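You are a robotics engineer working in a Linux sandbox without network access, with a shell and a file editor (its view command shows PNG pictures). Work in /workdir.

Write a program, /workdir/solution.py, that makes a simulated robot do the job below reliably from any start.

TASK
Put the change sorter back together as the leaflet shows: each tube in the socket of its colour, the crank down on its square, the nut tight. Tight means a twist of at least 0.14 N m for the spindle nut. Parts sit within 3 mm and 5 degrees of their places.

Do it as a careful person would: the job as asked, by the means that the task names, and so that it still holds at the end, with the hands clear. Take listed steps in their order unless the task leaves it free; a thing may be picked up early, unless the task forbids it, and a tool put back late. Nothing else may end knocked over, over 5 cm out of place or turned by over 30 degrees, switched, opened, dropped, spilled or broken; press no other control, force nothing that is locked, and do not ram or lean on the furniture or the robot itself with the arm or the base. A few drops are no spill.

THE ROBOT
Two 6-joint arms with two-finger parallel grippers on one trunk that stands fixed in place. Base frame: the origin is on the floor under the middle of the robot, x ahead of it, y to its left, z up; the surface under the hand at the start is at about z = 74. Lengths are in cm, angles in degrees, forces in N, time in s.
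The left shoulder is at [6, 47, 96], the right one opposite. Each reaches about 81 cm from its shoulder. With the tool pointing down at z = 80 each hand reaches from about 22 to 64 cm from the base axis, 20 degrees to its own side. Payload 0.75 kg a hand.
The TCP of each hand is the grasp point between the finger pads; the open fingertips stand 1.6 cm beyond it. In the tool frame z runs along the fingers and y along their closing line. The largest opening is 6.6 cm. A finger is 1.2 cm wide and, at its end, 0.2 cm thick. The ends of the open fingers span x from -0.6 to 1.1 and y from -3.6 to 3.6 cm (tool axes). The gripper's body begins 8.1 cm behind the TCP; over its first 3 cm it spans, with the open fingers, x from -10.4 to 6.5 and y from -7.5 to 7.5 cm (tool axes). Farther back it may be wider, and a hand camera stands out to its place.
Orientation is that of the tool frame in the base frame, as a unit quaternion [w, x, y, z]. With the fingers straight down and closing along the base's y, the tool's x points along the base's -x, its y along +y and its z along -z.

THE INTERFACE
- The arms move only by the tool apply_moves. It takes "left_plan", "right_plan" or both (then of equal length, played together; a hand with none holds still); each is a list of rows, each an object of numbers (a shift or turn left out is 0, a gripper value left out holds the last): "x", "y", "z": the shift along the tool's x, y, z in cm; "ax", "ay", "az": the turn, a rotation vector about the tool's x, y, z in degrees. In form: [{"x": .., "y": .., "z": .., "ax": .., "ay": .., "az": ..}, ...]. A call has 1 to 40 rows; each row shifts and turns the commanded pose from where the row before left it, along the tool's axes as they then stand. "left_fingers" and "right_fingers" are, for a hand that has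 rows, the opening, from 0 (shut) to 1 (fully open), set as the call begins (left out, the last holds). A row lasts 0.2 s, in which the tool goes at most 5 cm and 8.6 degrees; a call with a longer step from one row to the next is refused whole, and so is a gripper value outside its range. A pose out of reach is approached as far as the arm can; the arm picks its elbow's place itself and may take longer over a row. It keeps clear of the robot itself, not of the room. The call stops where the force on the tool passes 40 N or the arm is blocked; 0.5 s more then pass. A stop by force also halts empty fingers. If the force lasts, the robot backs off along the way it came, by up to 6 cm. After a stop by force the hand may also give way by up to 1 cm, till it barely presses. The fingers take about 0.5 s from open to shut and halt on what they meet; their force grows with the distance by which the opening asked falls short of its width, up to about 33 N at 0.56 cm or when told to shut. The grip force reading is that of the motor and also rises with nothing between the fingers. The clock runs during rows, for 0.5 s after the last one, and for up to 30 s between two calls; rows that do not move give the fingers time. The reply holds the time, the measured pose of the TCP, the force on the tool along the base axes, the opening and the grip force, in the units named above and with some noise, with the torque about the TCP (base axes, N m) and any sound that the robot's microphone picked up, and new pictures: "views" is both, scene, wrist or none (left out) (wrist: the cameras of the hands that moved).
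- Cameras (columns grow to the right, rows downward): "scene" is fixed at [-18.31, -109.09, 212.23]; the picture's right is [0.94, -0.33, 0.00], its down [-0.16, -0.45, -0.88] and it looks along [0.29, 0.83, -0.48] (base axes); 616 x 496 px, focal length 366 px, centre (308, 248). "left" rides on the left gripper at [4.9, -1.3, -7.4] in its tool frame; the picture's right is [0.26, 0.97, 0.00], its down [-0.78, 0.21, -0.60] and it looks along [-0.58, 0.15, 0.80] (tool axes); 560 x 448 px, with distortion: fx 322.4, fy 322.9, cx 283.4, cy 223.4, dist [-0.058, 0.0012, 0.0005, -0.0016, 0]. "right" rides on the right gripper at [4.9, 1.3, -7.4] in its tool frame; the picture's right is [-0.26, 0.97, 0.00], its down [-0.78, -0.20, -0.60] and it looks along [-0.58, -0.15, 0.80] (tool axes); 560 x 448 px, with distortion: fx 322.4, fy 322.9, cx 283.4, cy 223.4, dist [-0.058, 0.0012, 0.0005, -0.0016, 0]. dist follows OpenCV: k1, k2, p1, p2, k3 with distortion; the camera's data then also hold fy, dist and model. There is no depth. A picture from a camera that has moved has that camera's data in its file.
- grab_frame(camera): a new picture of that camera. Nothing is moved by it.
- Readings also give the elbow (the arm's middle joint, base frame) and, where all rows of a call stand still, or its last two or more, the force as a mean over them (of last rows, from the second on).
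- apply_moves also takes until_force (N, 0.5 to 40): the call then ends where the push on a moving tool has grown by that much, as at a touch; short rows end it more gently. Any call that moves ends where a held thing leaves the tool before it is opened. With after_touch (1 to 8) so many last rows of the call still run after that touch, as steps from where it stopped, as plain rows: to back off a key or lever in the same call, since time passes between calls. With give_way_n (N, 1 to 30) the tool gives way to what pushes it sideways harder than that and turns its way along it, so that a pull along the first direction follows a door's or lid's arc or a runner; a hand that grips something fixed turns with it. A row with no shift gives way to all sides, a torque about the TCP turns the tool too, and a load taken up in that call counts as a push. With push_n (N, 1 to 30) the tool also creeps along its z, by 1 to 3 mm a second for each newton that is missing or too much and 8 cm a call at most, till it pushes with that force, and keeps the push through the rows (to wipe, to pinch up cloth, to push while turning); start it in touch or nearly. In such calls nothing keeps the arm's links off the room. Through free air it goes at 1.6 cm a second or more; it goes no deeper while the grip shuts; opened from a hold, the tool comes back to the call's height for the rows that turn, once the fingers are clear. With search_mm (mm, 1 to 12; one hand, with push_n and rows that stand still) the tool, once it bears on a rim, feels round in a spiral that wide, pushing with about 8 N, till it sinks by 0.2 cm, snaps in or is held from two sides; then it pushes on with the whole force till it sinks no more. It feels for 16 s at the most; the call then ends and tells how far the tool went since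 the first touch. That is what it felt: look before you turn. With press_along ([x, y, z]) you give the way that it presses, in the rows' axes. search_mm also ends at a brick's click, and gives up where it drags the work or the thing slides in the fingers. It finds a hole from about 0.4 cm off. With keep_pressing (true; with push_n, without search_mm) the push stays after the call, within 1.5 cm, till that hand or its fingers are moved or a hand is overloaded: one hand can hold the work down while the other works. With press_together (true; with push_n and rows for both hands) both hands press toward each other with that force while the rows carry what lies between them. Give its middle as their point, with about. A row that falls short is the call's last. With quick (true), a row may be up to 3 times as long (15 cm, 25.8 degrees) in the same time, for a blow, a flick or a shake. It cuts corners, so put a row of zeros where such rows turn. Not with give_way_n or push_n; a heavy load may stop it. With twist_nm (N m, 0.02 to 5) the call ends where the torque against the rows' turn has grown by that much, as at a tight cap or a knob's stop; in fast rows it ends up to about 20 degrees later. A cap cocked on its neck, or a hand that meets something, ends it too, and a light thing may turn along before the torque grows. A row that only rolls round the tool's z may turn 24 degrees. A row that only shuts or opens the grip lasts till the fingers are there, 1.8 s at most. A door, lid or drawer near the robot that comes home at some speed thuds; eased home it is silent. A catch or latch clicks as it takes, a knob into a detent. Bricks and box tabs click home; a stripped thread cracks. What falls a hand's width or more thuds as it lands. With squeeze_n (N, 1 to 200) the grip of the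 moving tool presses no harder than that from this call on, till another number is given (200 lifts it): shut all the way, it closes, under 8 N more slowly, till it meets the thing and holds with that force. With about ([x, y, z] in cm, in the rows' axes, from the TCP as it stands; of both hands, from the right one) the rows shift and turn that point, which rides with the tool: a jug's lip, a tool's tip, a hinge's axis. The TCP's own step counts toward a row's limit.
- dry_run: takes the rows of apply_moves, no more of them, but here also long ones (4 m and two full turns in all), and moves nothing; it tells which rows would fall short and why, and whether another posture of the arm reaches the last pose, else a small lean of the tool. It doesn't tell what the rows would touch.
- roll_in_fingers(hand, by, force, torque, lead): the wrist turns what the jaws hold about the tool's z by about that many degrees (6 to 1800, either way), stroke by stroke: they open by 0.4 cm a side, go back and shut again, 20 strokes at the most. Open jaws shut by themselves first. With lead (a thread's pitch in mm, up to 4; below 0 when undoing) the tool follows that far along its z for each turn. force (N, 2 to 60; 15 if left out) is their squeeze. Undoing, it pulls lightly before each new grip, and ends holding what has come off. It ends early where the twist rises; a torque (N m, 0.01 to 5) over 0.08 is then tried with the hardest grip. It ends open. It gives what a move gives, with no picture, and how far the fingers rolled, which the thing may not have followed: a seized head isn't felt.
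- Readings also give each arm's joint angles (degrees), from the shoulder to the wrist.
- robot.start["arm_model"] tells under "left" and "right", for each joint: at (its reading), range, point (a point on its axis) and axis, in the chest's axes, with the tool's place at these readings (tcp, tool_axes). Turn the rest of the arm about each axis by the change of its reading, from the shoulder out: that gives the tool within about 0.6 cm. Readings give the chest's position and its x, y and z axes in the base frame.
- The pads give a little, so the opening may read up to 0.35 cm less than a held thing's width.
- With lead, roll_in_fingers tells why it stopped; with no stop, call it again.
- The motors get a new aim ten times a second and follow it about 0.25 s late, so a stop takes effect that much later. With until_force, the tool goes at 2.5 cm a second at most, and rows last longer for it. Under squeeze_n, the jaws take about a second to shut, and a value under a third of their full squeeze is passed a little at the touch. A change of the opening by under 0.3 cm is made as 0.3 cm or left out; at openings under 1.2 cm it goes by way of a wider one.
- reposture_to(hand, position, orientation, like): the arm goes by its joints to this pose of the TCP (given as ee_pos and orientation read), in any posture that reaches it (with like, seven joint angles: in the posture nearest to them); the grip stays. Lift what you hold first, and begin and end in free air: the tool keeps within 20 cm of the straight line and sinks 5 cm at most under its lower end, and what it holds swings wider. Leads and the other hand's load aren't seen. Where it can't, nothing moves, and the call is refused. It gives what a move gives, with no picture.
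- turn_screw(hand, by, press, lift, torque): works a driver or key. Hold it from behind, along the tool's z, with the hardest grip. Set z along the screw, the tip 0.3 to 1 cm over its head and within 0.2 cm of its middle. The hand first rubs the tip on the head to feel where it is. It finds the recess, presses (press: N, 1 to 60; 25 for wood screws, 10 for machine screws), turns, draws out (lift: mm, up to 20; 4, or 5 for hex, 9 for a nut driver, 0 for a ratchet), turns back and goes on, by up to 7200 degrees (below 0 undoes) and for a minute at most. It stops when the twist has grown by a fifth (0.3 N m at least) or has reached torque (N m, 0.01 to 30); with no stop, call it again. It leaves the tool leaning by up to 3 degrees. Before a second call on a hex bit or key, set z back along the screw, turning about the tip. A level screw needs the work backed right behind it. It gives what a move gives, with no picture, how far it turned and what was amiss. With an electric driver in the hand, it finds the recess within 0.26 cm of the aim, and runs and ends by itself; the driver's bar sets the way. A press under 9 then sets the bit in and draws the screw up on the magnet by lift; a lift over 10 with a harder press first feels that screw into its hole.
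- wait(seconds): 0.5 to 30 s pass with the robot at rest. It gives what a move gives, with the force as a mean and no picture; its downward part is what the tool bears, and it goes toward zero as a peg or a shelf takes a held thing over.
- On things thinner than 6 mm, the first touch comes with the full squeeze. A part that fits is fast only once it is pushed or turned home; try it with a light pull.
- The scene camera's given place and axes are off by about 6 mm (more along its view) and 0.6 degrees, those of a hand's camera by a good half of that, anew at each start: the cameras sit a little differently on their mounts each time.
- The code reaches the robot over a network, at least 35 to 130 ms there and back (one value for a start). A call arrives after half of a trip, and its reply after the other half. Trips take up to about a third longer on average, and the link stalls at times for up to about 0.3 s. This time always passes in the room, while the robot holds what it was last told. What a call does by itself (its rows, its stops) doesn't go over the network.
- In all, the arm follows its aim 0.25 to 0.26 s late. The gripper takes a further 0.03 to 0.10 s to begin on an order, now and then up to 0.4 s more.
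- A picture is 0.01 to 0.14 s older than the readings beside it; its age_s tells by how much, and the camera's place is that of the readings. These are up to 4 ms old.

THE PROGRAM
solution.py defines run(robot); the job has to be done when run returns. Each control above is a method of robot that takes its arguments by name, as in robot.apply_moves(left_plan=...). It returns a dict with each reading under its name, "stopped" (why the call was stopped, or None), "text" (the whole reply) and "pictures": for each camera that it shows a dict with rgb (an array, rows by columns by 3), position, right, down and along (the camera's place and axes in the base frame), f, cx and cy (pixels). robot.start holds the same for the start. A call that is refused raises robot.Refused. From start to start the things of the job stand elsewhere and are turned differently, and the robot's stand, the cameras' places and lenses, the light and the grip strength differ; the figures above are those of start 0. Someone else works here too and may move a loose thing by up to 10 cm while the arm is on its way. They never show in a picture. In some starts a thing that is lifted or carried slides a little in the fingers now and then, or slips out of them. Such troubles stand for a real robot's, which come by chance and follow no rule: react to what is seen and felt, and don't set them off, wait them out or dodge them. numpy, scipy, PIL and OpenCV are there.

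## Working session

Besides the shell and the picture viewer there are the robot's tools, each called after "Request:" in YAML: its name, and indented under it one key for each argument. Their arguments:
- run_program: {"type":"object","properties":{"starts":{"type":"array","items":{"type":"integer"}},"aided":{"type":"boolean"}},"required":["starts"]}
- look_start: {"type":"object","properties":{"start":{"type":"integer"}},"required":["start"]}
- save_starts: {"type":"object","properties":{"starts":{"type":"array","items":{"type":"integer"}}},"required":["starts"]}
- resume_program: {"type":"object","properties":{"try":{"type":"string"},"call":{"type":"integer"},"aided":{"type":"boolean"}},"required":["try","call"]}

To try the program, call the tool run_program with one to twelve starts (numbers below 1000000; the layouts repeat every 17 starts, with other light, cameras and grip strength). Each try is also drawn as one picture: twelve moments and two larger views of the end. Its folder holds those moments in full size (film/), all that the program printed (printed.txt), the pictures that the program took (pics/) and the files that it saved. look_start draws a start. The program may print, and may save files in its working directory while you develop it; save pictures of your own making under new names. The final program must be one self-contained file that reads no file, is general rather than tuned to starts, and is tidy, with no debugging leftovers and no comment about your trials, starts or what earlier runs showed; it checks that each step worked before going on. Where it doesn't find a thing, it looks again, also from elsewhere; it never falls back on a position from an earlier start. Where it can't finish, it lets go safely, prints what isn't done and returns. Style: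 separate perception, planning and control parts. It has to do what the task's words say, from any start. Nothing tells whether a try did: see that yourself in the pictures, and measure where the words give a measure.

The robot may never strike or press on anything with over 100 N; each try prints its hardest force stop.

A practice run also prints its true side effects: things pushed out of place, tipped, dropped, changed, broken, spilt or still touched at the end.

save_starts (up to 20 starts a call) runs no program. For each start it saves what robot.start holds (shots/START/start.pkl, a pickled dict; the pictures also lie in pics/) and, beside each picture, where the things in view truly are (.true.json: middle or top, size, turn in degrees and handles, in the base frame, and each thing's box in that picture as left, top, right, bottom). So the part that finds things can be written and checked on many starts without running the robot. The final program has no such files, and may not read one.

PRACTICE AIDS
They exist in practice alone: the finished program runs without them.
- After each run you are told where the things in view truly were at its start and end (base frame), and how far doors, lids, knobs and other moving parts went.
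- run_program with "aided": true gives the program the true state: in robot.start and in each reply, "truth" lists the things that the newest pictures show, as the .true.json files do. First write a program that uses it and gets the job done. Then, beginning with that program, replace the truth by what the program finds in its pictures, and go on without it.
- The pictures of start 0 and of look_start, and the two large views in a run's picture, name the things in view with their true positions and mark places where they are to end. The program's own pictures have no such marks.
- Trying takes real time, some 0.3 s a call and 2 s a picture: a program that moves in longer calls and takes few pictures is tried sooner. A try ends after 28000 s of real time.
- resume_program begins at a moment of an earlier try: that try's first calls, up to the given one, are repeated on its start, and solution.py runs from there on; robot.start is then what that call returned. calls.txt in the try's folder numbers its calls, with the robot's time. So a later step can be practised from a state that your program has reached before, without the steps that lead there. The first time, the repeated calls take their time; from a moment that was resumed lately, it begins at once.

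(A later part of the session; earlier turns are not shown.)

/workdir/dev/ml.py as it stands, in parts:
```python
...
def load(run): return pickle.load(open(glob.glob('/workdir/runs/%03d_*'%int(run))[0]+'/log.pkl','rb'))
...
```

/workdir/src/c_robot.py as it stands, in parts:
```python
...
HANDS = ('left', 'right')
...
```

```bash
cd /workdir; cp -r src src_old3; cat > dev/s1.py <<'E'
from lib import *
rows=[]
for d in sorted(glob.glob('/workdir/runs/031*')):
    R=[];f=open(d+'/rec.pkl','rb')
    while True:
        try: x=pickle.load(f)
        except Exception: break
        if x[0]!='note': x[2].pop('pictures',None);R.append(x)
    n=sum(len(x[1].get('left_plan',x[1].get('right_plan',[]))) for x in R)
    dt=np.diff([x[3] for x in R]);dc=np.diff([x[2]['clock'] for x in R]);nr=np.array([len(x[1].get('left_plan',x[1].get('right_plan',[]))) for x in R[1:]])
    npic=np.array([('left_plan' in x[1])+('right_plan' in x[1]) if x[1].get('views') else 0 for x in R[1:]])
    A=np.c_[nr*.2+.5,npic,dc-nr*.2-.5];c=np.linalg.lstsq(A,dt,rcond=None)[0]
    print(d[-7:],'calls',len(R),'rows s',n*.2,'pics',npic.sum(),'clock',R[-1][2]['clock'],'real %.0f'%R[-1][3],'rest',A[:,2].sum().round(),c)
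    for x in R:
        if x[2].get('stopped'): print('    ',x[2]['clock'],x[2]['stopped'][:100])
        for h in HANDS:
            if h+'_plan' in x[1]: rows.append((x[2][h+'_joint angles'][3],x[2][h+'_joint angles'][5],np.linalg.norm(x[2][h+'_force'])))
rows=np.array(rows)
for lo,hi in ((0,22),(22,25),(25,28),(28,32),(32,36),(36,42),(42,50),(50,70),(70,180)):
    k=(rows[:,0]>=lo)&(rows[:,0]<hi)
    if k.any(): print(lo,hi,k.sum(),np.percentile(rows[k,2],[50,90,99,100]))
E
python3 dev/s1.py; cat runs/031_start62*/log.txt | tail -30; nproc
```

```text
start51 calls 416 rows s 608.6 pics 177 clock 973.6 real 1166 rest 158.0 [1.14 0.32 0.89]
     940.9 stopped in row 5 (left hand): the held thing left the tool; the commanded pose is now the measured o
start53 calls 64 rows s 95.80000000000001 pics 26 clock 170.0 real 147 rest 43.0 [0.45 0.47 1.86]
start55 calls 391 rows s 516.8000000000001 pics 166 clock 871.0 real 1113 rest 159.0 [1.09 0.34 1.57]
     584.8 stopped in row 34 (right hand): the force on the tool passed its limit at 40 N (the readings are fro
     590.8 stopped in row 5 (right hand): the force on the tool passed its limit at 40 N (the readings are from
     766.5 stopped in row 6 (right hand): the held thing left the tool; the commanded pose is now the measured 
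     790.1 stopped in row 5 (right hand): the held thing left the tool; the commanded pose is now the measured 
     800.2 stopped in row 6 (right hand): the held thing left the tool; the commanded pose is now the measured 
start57 calls 550 rows s 700.4000000000001 pics 198 clock 1255.9 real 1630 rest 281.0 [1.09 0.28 1.54]
     775.3 stopped in row 14 (right hand): the held thing left the tool; the commanded pose is now the measured
     788.3 stopped in row 3 (right hand): the held thing left the tool; the commanded pose is now the measured 
     967.3 stopped in row 12 (right hand): the held thing left the tool; the commanded pose is now the measured
start60 calls 439 rows s 637.0 pics 178 clock 1065.1 real 1275 rest 209.0 [1.03 0.33 1.28]
     992.5 stopped in row 3 (left hand): the held thing left the tool; the commanded pose is now the measured o
     1033.0 stopped in row 4 (left hand): the held thing left the tool; the commanded pose is now the measured o
start62 calls 323 rows s 415.20000000000005 pics 157 clock 718.4 real 706 rest 142.0 [0.78 0.4  1.32]
     543.8 stopped in row 9 (right hand): the held thing left the tool; the commanded pose is now the measured 
start63 calls 214 rows s 259.0 pics 101 clock 475.1 real 492 rest 110.0 [0.73 0.42 1.67]
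start64 calls 349 rows s 457.6 pics 172 clock 818.5 real 833 rest 187.0 [0.78 0.38 1.48]
0 22 25 [ 7.19 14.21 17.81 17.94]
22 25 85 [ 6.93 10.18 14.21 15.26]
25 28 66 [ 5.75 11.77 13.05 13.55]
28 32 145 [ 7.04 11.73 13.52 13.93]
32 36 243 [ 6.9  10.8  13.09 17.18]
36 42 134 [ 5.77 11.04 13.84 14.2 ]
42 50 261 [ 4.22  8.26 11.01 11.81]
50 70 757 [ 2.81  6.89 14.46 19.76]
70 180 1402 [ 1.7   4.19  8.77 16.37]
196  436 aimed bowl [0.06 0.27 8.01 | 0.3 0.0 -0.5]
198  439 landed bowl 3 [-0.15 0.20 7.50 | 0.3 0.9 -0.5] 0.25 False
201  444 aimed bowl [0.08 -0.04 7.86 | 0.0 0.2 0.1]
203  447 landed bowl 4 [0.19 0.24 6.23 | 0.9 0.5 -0.4] -1.02 True
205  451 lower bowl [0.09 -0.00 3.60 | -0.8 1.7 -1.0]
207  454 lower bowl [0.01 -0.01 1.23 | 0.1 -0.2 -0.1]
209  457 aimed bowl [0.05 0.04 1.08 | -0.0 -0.3 2.0]
211  460 landed bowl 0 [-0.04 0.09 0.25 | 2.9 0.9 0.6] -0.44 False
215  466 aimed bowl [-0.01 0.17 1.74 | 0.2 0.3 -2.4]
217  469 landed bowl 1 [-0.00 0.14 0.23 | 0.8 -0.1 0.4] -0.46 True
218  471 home bowl [-0.02 0.17 0.07 | 0.2 0.1 0.1]
221  476 released bowl True [-0.01 -0.01 0.01 | 0.1 -0.2 -2.1] True
221  476 CHECKPOINT done bowl
221  476 pick disc right 3.92 lean 45 tip 0 base
229  490 grip disc 3.12 3.05 [-0.22 0.00 -0.02 | -0.0 -0.1 0.0]
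231  493 station disc base right 1.10 0
235  505 CHECKPOINT hover disc
236  506 aimed disc [-0.00 -0.05 7.23 | -0.1 0.1 -0.0]
238  510 landed disc 0 [-0.07 0.03 5.71 | -0.3 0.6 0.1] -1.11 True
240  513 lower disc [-0.07 -0.07 3.49 | -0.7 1.9 -0.1]
242  516 lower disc [0.01 -0.02 0.91 | -0.1 0.5 -0.1]
243  518 home disc [0.04 -0.00 0.12 | -0.2 -0.0 0.1]
246  523 released disc True [-0.02 0.00 0.09 | 0.1 0.2 0.3] True
246  523 CHECKPOINT done disc
246  523 pick crank right 6.17 lean 40 tip 0 disc
254  538 grip crank 3.12 3.20 [0.00 -0.00 0.20 | 0.0 0.1 -0.0]
256  540 station crank disc right 2.53 0
258  545 trouble the right arm was stopped (stopped in row 9 (right hand): the held thing left the tool; the commanded pose is now the measured one)
260  546 lose crank
322  718 UNDONE ['shield', 'crank', 'nut']
2
```

```bash
cd /workdir; cat dev/calls.py; python3 dev/calls.py 031_start62 250 262; grep -n "" runs/031_start57*/log.txt | sed -n 60,140p | cut -c1-150
```

```text
from lib import *
# usage: calls.py run lo hi
n=0;lo,hi=map(int,sys.argv[2:4])
for x in records(sys.argv[1]):
    if x[0] in('note','start'): continue
    n+=1
    if lo<=n<=hi:
        r=x[2];hs=[h for h in HANDS if h+'_plan' in x[1] or x[1].get('hand')==h]
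        print(n,x[0][:6],'%.0f'%r['clock'],{k:v for k,v in x[1].items() if k.endswith('fingers') or k=='squeeze_n' or k=='views'},*['%s n%d %s F%s w%.2f q%s'%(h[0],len(x[1].get(h+'_plan',[])),r[h+'_ee_pos'],r[h+'_force'],r[h+'_gripper_width'],read_joints(h,r).round()) for h in hs[:1 if 'views' in x[1] else 2]],(r['stopped'] or '')[:60],[l for l in r['text'].split('\n') if 'sound' in l])
250 apply_ 532 {'views': 'wrist'} r n1 [33.43, -15.02, 78.62] F[0.0, 1.6, -0.3] w5.04 q[ 62.  26. 127. -96.  28. 130.]  []
251 apply_ 534 {} r n5 [35.23, -14.72, 75.97] F[-3.4, -3.2, 2.8] w5.04 q[  60.   32.  124. -102.   27.  136.]  []
252 apply_ 535 {} r n3 [35.33, -14.6, 76.0] F[-5.7, -4.3, 7.4] w5.02 q[  60.   32.  123. -103.   28.  136.]  []
253 apply_ 536 {} r n3 [35.42, -14.5, 75.95] F[-2.9, -2.7, 3.9] w5.04 q[  60.   32.  123. -102.   27.  136.]  []
254 apply_ 538 {'right_fingers': 0.0, 'squeeze_n': 200} r n3 [35.63, -14.63, 75.97] F[-1.4, -0.2, 2.7] w3.12 q[  59.   32.  123. -103.   27.  136.]  []
255 apply_ 539 {} r n6 [35.61, -14.72, 79.62] F[0.4, 0.5, -0.6] w3.12 q[ 59.  25. 124. -90.  27. 122.]  []
256 apply_ 540 {'views': 'wrist'} r n1 [35.61, -14.73, 79.62] F[0.3, 1.4, -2.6] w3.12 q[ 59.  25. 124. -90.  27. 122.]  []
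257 apply_ 544 {} r n23 [44.59, -9.19, 88.64] F[-0.5, -0.6, -0.3] w0.00 q[ 55.  27.  97. -55.  37.  77.] stopped in row 9 (right hand): the held thing left the tool; []
258 repost 545 {} r n0 [44.59, -9.2, 88.64] F[1.7, 2.2, -0.4] w0.00 q[ 55.  27.  97. -55.  37.  77.]  []
259 apply_ 546 {} l n1 [44.76, 13.63, 92.1] F[0.5, 0.0, -0.6] w6.55 q[-27.  24.  94. -48.  53.  37.]  []
260 apply_ 546 {} r n1 [44.58, -9.22, 88.63] F[1.7, 3.4, -0.6] w0.00 q[ 55.  27.  97. -55.  37.  77.]  []
261 apply_ 548 {'right_fingers': 0.15151515151515152} r n3 [44.55, -9.18, 88.59] F[2.5, 3.7, -0.7] w1.01 q[ 55.  27.  97. -55.  37.  77.]  []
262 apply_ 550 {} r n10 [39.46, -10.31, 93.59] F[-1.0, -1.8, -0.2] w1.01 q[ 60.  16. 103. -50.  43.  75.]  []
60:157  355 station bowl base right 1.12 0
61:163  374 CHECKPOINT hover bowl
62:165  377 aimed bowl [-0.02 0.00 7.50 | -0.1 -0.0 -0.3]
63:167  380 landed bowl 0 [0.06 -0.10 6.83 | 0.4 0.7 -0.6] -0.42 True
64:169  384 lower bowl [-0.08 -0.02 4.56 | 0.4 0.6 -0.1]
65:171  387 lower bowl [0.03 -0.07 1.94 | 0.0 0.0 -0.1]
66:173  390 aimed bowl [-0.03 -0.06 0.97 | -0.3 -0.0 2.1]
67:175  393 landed bowl 0 [-0.26 0.01 -0.13 | -1.2 -2.7 -0.4] -0.82 True
68:176  395 home bowl [-0.17 0.04 -0.09 | 0.2 0.2 -0.0]
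69:179  401 released bowl True [0.04 -0.06 0.02 | -0.1 0.2 0.1] True
70:179  401 CHECKPOINT done bowl
71:179  401 pick disc right 4.10 lean 45 tip 0 base
72:185  415 grip disc 3.21 3.05 [-0.02 0.00 0.02 | 0.0 -0.0 0.0]
73:187  417 station disc base right 1.36 0
74:191  428 CHECKPOINT hover disc
75:192  430 aimed disc [0.08 -0.08 7.33 | -0.1 -0.1 0.1]
76:194  433 landed disc 0 [0.03 -0.06 6.02 | -1.1 2.5 0.3] -0.80 True
77:196  436 lower disc [0.02 -0.01 3.81 | 0.2 0.3 0.1]
78:198  440 lower disc [0.02 0.01 1.66 | -0.2 0.1 0.0]
79:199  442 home disc [-0.04 -0.02 0.13 | 0.1 0.2 0.0]
80:202  447 released disc True [-0.01 -0.01 0.09 | -0.1 0.2 -0.1] True
81:202  447 CHECKPOINT done disc
82:202  447 pick crank right 7.04 lean 45 tip 0 disc
83:210  464 grip crank 3.13 3.20 [0.03 -0.00 0.30 | -0.0 -0.1 -0.0]
84:212  466 station crank disc right 2.88 0
85:216  480 CHECKPOINT hover crank
86:216  480 trouble in seat the right hand cannot reach far enough
87:217  482 trouble the right hand cannot reach far enough
88:219  484 station crank disc right 2.95 0
89:224  496 CHECKPOINT hover crank
90:224  496 trouble in seat the right hand cannot reach far enough
91:225  498 trouble the right hand cannot reach far enough
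92:227  499 station crank disc right 2.98 0
93:231  506 CHECKPOINT hover crank
94:231  506 trouble in seat the right hand cannot reach far enough
95:232  508 trouble the right hand cannot reach far enough
96:234  510 station crank disc right 2.94 0
97:238  517 CHECKPOINT hover crank
98:240  520 aimed crank [-0.10 -0.06 0.18 | -4.1 4.6 0.2]
99:242  523 landed crank 0 [-0.04 -0.02 0.02 | -0.4 0.1 -0.1] -0.78 True
100:243  525 home crank [-0.05 0.04 0.02 | -0.3 0.4 -0.3]
101:246  530 released crank True [-0.05 0.02 0.01 | -0.5 0.3 -0.2] True
102:246  530 CHECKPOINT done crank
103:246  530 pick nut right 14.06 lean 55 tip 0 base
104:254  554 grip nut 2.70 2.80 [-0.20 0.00 -0.09 | -0.0 -0.2 0.0]
105:256  557 station nut base right 9.41 85.00
106:261  575 CHECKPOINT hover nut
107:261  575 trouble in seat the right hand cannot reach far enough
108:262  578 trouble the right hand cannot reach far enough
109:264  579 station nut base right 10.67 75.00
110:269  592 CHECKPOINT hover nut
111:271  595 aimed nut [0.24 0.13 1.10 | -0.0 -0.3 -0.1]
112:273  598 landed nut 0 [-0.05 0.03 0.01 | -0.1 -0.1 -0.2] -0.42 True
113:274  600 home nut [0.01 0.00 0.04 | 0.2 -0.3 -0.1]
114:278  608 pulled [0.03 -0.05 0.01 | -1.6 -1.1 -76.0]
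115:282  614 released nut True [-0.00 0.01 -0.01 | -0.5 -0.6 0.0] True
116:282  614 station nut base right 10.00 80.00
117:302  668 strokes 3 0 0.69 0
118:316  706 strokes 3 0 0.62 0
119:329  744 strokes 3 0 0.57 0
120:341  776 stroke cut short the right arm was stopped (stopped in row 14 (right hand): the held thing left the tool; the commanded pose is now the m
121:344  783 strokes 3 0 0.52 0
122:347  789 trouble the right arm was stopped (stopped in row 3 (right hand): the held thing left the tool; the commanded pose is now the measured on
123:349  791 station nut base right 10.00 80.00
124:371  845 strokes 3 0 0.50 0
125:384  869 twists 15 [0.   0.04 0.06 0.08] [0.07 0.   0.03 0.02]
126:385  870 strokes 1 1 0.47 0.08
127:400  907 strokes 3 0 0.45 0
128:408  922 twists 15 [-0.06 -0.01  0.03  0.08] [0.07 0.   0.03 0.02]
129:409  922 strokes 1 1 0.39 0.08
130:423  960 strokes 3 0 0.32 0
131:427  968 stroke cut short the right arm was stopped (stopped in row 12 (right hand): the held thing left the tool; the commanded pose is now the m
132:440  999 strokes 3 0 0.27 0
133:456 1038 strokes 3 0 0.20 0
134:471 1077 strokes 3 0 0.15 0
135:484 1113 strokes 3 0 0.08 0
136:497 1149 strokes 3 0 0.04 0
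137:507 1174 strokes 2 0 0.04 0
138:514 1188 twists 15 [0.21 0.04 0.1  0.17] [0.07 0.   0.03 0.02]
139:515 1188 strokes 1 1 0.03 0.21
140:522 1202 twists 24 [0.22 0.09 0.18 0.03] [0.07 0.   0.03 0.02]
```

```bash
cd /workdir; cat dev/v2.py; ls runs/031_start62*/ | head -30; ls runs/031_start62*/film; for r in 024 025 026 027 028 029 030; do grep -l "left the tool" runs/${r}_*/log.txt; done
```

```text
from lib import *
# usage: v2.py run n1 n2 ... : pictures of the looks at these calls, with the world overlaid
run=sys.argv[1];ims=[];lab=[]
for n in sys.argv[2:]:
    raw=n.endswith('r');n=int(n.rstrip('r'))
    j,p=load_job(run,n)
    for pic in p: ims.append(overlay(pic,[],1.4) if raw else overlay_world(j.world,pic,1.4));lab.append('%d %s'%(n,pic.hand))
montage(ims,2,labels=lab)
calls.txt
cp_103.pkl
cp_111.pkl
cp_127.pkl
cp_139.pkl
cp_152.pkl
cp_160.pkl
cp_17.pkl
cp_177.pkl
cp_221.pkl
cp_235.pkl
cp_246.pkl
cp_31.pkl
cp_39.pkl
cp_55.pkl
cp_63.pkl
cp_80.pkl
cp_88.pkl
film
film.png
log.txt
looks.txt
pics
printed.txt
rec.pkl
solution.py
00_0s.png
01_29s.png
02_57s.png
03_93s.png
04_134s.png
05_174s.png
06_243s.png
07_314s.png
08_399s.png
09_493s.png
10_611s.png
11_718s.png
runs/024_start37/log.txt
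runs/025_start42/log.txt
runs/025_start44/log.txt
runs/029_start41/log.txt
```

```bash
cd /workdir; grep -B4 -A8 "left the tool" runs/024_start37/log.txt runs/025_start42/log.txt runs/025_start44/log.txt -h | cut -c1-170; python3 dev/v2.py 031_start62 256 256r
```

```text
125  301 home shield 0 [0.11 0.07 0.69 | 0.3 -0.2 0.0] 0.71
128  306 released shield [0.10 -0.55 -0.06 | -4.1 1.3 -0.2] False
128  306 pick shield left 7.87 lean 0 tip 12 base
137  334 grip shield 0.34 0.40 [0.51 -0.00 1.33 | 0.0 0.8 -0.0]
139  336 trouble the left arm was stopped (stopped in row 7 (left hand): the held thing left the tool; the commanded pose is now the measured one)
140  337 lose shield
197  507 trouble not found: shield
255  676 trouble not found: shield
313  851 trouble not found: shield
371 1021 trouble not found: shield
429 1196 trouble not found: shield
487 1366 trouble not found: shield
545 1532 trouble not found: shield
--
230  463 released bowl True [-0.01 -0.04 0.00 | -0.1 -0.2 -1.6] True
230  463 CHECKPOINT done bowl
230  463 pick disc right 3.05 lean 35 tip 0 base
236  476 grip disc 3.19 3.05 [0.05 0.00 0.03 | -0.0 -0.1 0.0]
238  478 trouble the right arm was stopped (stopped in row 6 (right hand): the held thing left the tool; the commanded pose is now the measured one)
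240  480 lose disc
245  495 pick disc right 3.04 lean 35 tip 0 base
251  506 grip disc 3.19 3.05 [-0.10 -0.00 0.04 | 0.0 -0.0 0.0]
253  509 delivery disc base 1.22
258  526 CHECKPOINT hover disc
260  529 aimed disc [0.04 -0.08 7.36 | -0.2 -0.1 -0.0]
262  532 landed disc 0 [0.06 -0.06 6.39 | 0.0 -0.1 0.1] -0.43 True
264  535 lower disc [-0.01 0.01 3.85 | 0.1 -0.1 -0.1]
--
136  323 released shield True [0.01 -0.02 -0.03 | -0.1 0.2 -0.6] True
136  323 CHECKPOINT done shield
136  323 pick rail left 1.68 lean 20 tip 0 base
144  341 grip rail 0.32 0.36 [0.01 0.00 0.03 | -0.0 0.1 -0.0]
146  345 trouble the left arm was stopped (stopped in row 7 (left hand): the held thing left the tool; the commanded pose is now the measured one)
147  345 lose rail
153  361 pick rail left 1.71 lean 20 tip 0 base
159  372 grip rail 0.32 0.36 [0.01 -0.00 -0.10 | 0.0 0.2 -0.0]
161  374 delivery rail base 0.85
166  395 CHECKPOINT hover rail
168  398 aimed rail [-0.01 0.07 1.63 | 0.1 -0.1 0.2]
170  402 trouble in seat the base is not where it was
171  404 trouble the base is not where it was
173  406 lose base
175  413 trouble the left arm was stopped (stopped in row 28 (left hand): the held thing left the tool; the commanded pose is now the measured one)
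176  414 lose rail
191  455 pick rail left 2.23 lean 10 tip 0 base
198  468 grip rail 0.32 0.36 [0.07 0.00 -0.00 | -0.0 -0.0 -0.0]
200  470 trouble the left arm was stopped (stopped in row 6 (left hand): the held thing left the tool; the commanded pose is now the measured one)
201  471 lose rail
207  484 pick rail left 2.07 lean 10 tip 0 base
213  496 grip rail 0.32 0.36 [-0.03 -0.00 0.09 | 0.0 -0.1 0.0]
215  499 delivery rail base 1.22
220  519 CHECKPOINT hover rail
222  522 aimed rail [0.02 0.05 1.92 | 0.1 -0.2 0.2]
224  525 landed rail 0 [-0.06 -0.08 0.28 | -0.0 0.1 -0.2] -0.98 True
225  527 home rail [-0.08 -0.04 0.14 | -0.0 0.3 -0.1]
```

View /workdir/v/a.png

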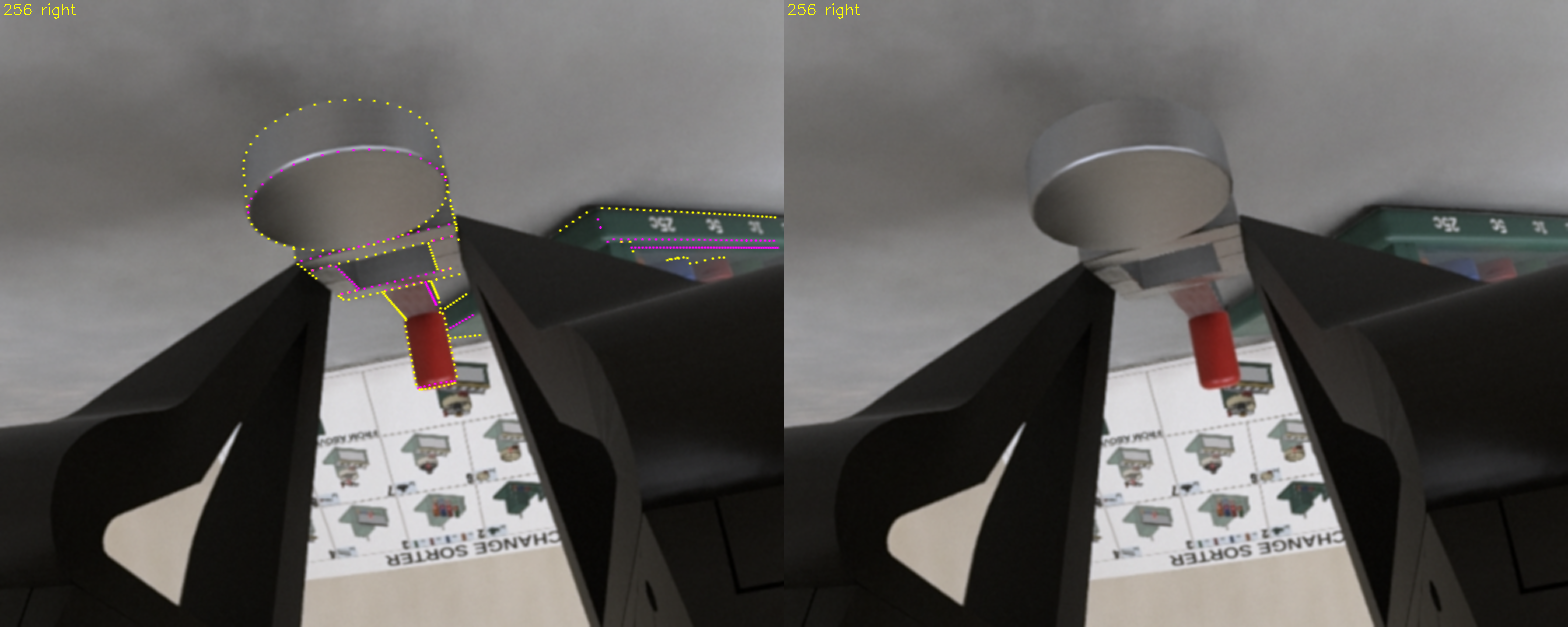

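```bash
cd /workdir; cat > dev/s2.py <<'E'
import glob,re,sys,numpy as np,collections
np.set_printoptions(precision=2,suppress=True,linewidth=200)
for d in sorted(glob.glob('/workdir/runs/%s*'%sys.argv[1])):
    S=collections.defaultdict(list)
    for l in open(d+'/looks.txt'):
        for h,n,s,e,c,b in re.findall(r'(\w):(\w+) ([\d.]+)/([\d.]+)/([\d.]+)(!?)',l): S[n].append((float(s),float(e),float(c),b=='!'))
    print(d[-7:])
    for n,v in S.items():
        v=np.array(v);k=v[:,0]>.55;bad=k&(v[:,3]>0)
        if bad.sum()>1: print('  %-5s n=%3d shown>.55: %3d bad %3d  e(all)'%(n,len(v),k.sum(),bad.sum()),np.percentile(v[k,1],[5,50]),'c(all)',np.percentile(v[k,2],[5,50]),'e(bad)',np.percentile(v[bad,1],[10,50,90]),'c(bad)',np.percentile(v[bad,2],[10,50,90]))
E
python3 dev/s2.py 031; python3 dev/v2.py 031_start62 266r 268r 270r 274r
```

```text
start51
  bowl  n= 96 shown>.55:  54 bad   3  e(all) [0.5  0.73] c(all) [0.44 0.79] e(bad) [0.17 0.33 0.36] c(bad) [0.1  0.2  0.22]
start53
start55
  base  n=114 shown>.55:  48 bad  12  e(all) [0.46 0.62] c(all) [0.46 0.53] e(bad) [0.6  0.6  0.62] c(bad) [0.44 0.48 0.5 ]
  nut   n= 42 shown>.55:  42 bad   2  e(all) [0.61 0.74] c(all) [0.84 0.99] e(bad) [0.14 0.15 0.15] c(bad) [0.02 0.11 0.2 ]
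start57
start60
  base  n=108 shown>.55:  32 bad   3  e(all) [0.48 0.58] c(all) [0.47 0.75] e(bad) [0.47 0.48 0.48] c(bad) [0.43 0.45 0.47]
  dime  n= 54 shown>.55:  34 bad   4  e(all) [0.5  0.68] c(all) [0.37 0.92] e(bad) [0.39 0.5  0.62] c(bad) [0.3  0.58 0.94]
  rail  n= 88 shown>.55:  41 bad   4  e(all) [0.54 0.65] c(all) [0.33 0.99] e(bad) [0.49 0.66 0.67] c(bad) [0.23 0.31 0.76]
  quar  n= 48 shown>.55:  31 bad   2  e(all) [0.55 0.73] c(all) [0.39 0.79] e(bad) [0.55 0.57 0.59] c(bad) [0.11 0.21 0.31]
start62
  shie  n= 67 shown>.55:  19 bad   2  e(all) [0.31 0.71] c(all) [0.01 0.99] e(bad) [0.04 0.18 0.31] c(bad) [0.   0.01 0.01]
  base  n=101 shown>.55:  43 bad   2  e(all) [0.47 0.54] c(all) [0.51 0.67] e(bad) [0.56 0.56 0.56] c(bad) [0.45 0.47 0.49]
  penn  n= 51 shown>.55:  36 bad   2  e(all) [0.58 0.69] c(all) [0.48 0.89] e(bad) [0.56 0.57 0.59] c(bad) [0.25 0.31 0.37]
  nick  n= 84 shown>.55:  44 bad   3  e(all) [0.45 0.67] c(all) [0.52 0.92] e(bad) [0.36 0.38 0.49] c(bad) [0.45 0.51 0.64]
  dime  n= 45 shown>.55:  29 bad   5  e(all) [0.51 0.67] c(all) [0.24 0.89] e(bad) [0.49 0.53 0.53] c(bad) [0.1  0.35 0.36]
start63
  base  n= 52 shown>.55:  26 bad   2  e(all) [0.47 0.54] c(all) [0.41 0.69] e(bad) [0.56 0.56 0.56] c(bad) [0.37 0.38 0.38]
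  quar  n= 47 shown>.55:  28 bad   2  e(all) [0.55 0.74] c(all) [0.42 0.79] e(bad) [0.54 0.56 0.59] c(bad) [0.3  0.37 0.44]
  penn  n= 43 shown>.55:  37 bad   3  e(all) [0.41 0.73] c(all) [0.3  0.96] e(bad) [0.35 0.37 0.43] c(bad) [0.22 0.28 0.3 ]
  dime  n= 36 shown>.55:  26 bad   3  e(all) [0.57 0.76] c(all) [0.22 0.92] e(bad) [0.54 0.55 0.83] c(bad) [0.09 0.18 0.36]
start64
  base  n= 84 shown>.55:  32 bad   7  e(all) [0.55 0.61] c(all) [0.42 0.59] e(bad) [0.55 0.59 0.63] c(bad) [0.4  0.42 0.44]
  dime  n= 49 shown>.55:  26 bad   5  e(all) [0.55 0.68] c(all) [0.29 0.92] e(bad) [0.47 0.55 0.58] c(bad) [0.25 0.29 0.71]
  penn  n= 45 shown>.55:  24 bad   4  e(all) [0.47 0.73] c(all) [0.4  0.91] e(bad) [0.4  0.51 0.56] c(bad) [0.19 0.42 0.45]
  disc  n= 36 shown>.55:  18 bad   2  e(all) [0.44 0.66] c(all) [0.58 0.82] e(bad) [0.42 0.43 0.44] c(bad) [0.48 0.7  0.93]
```

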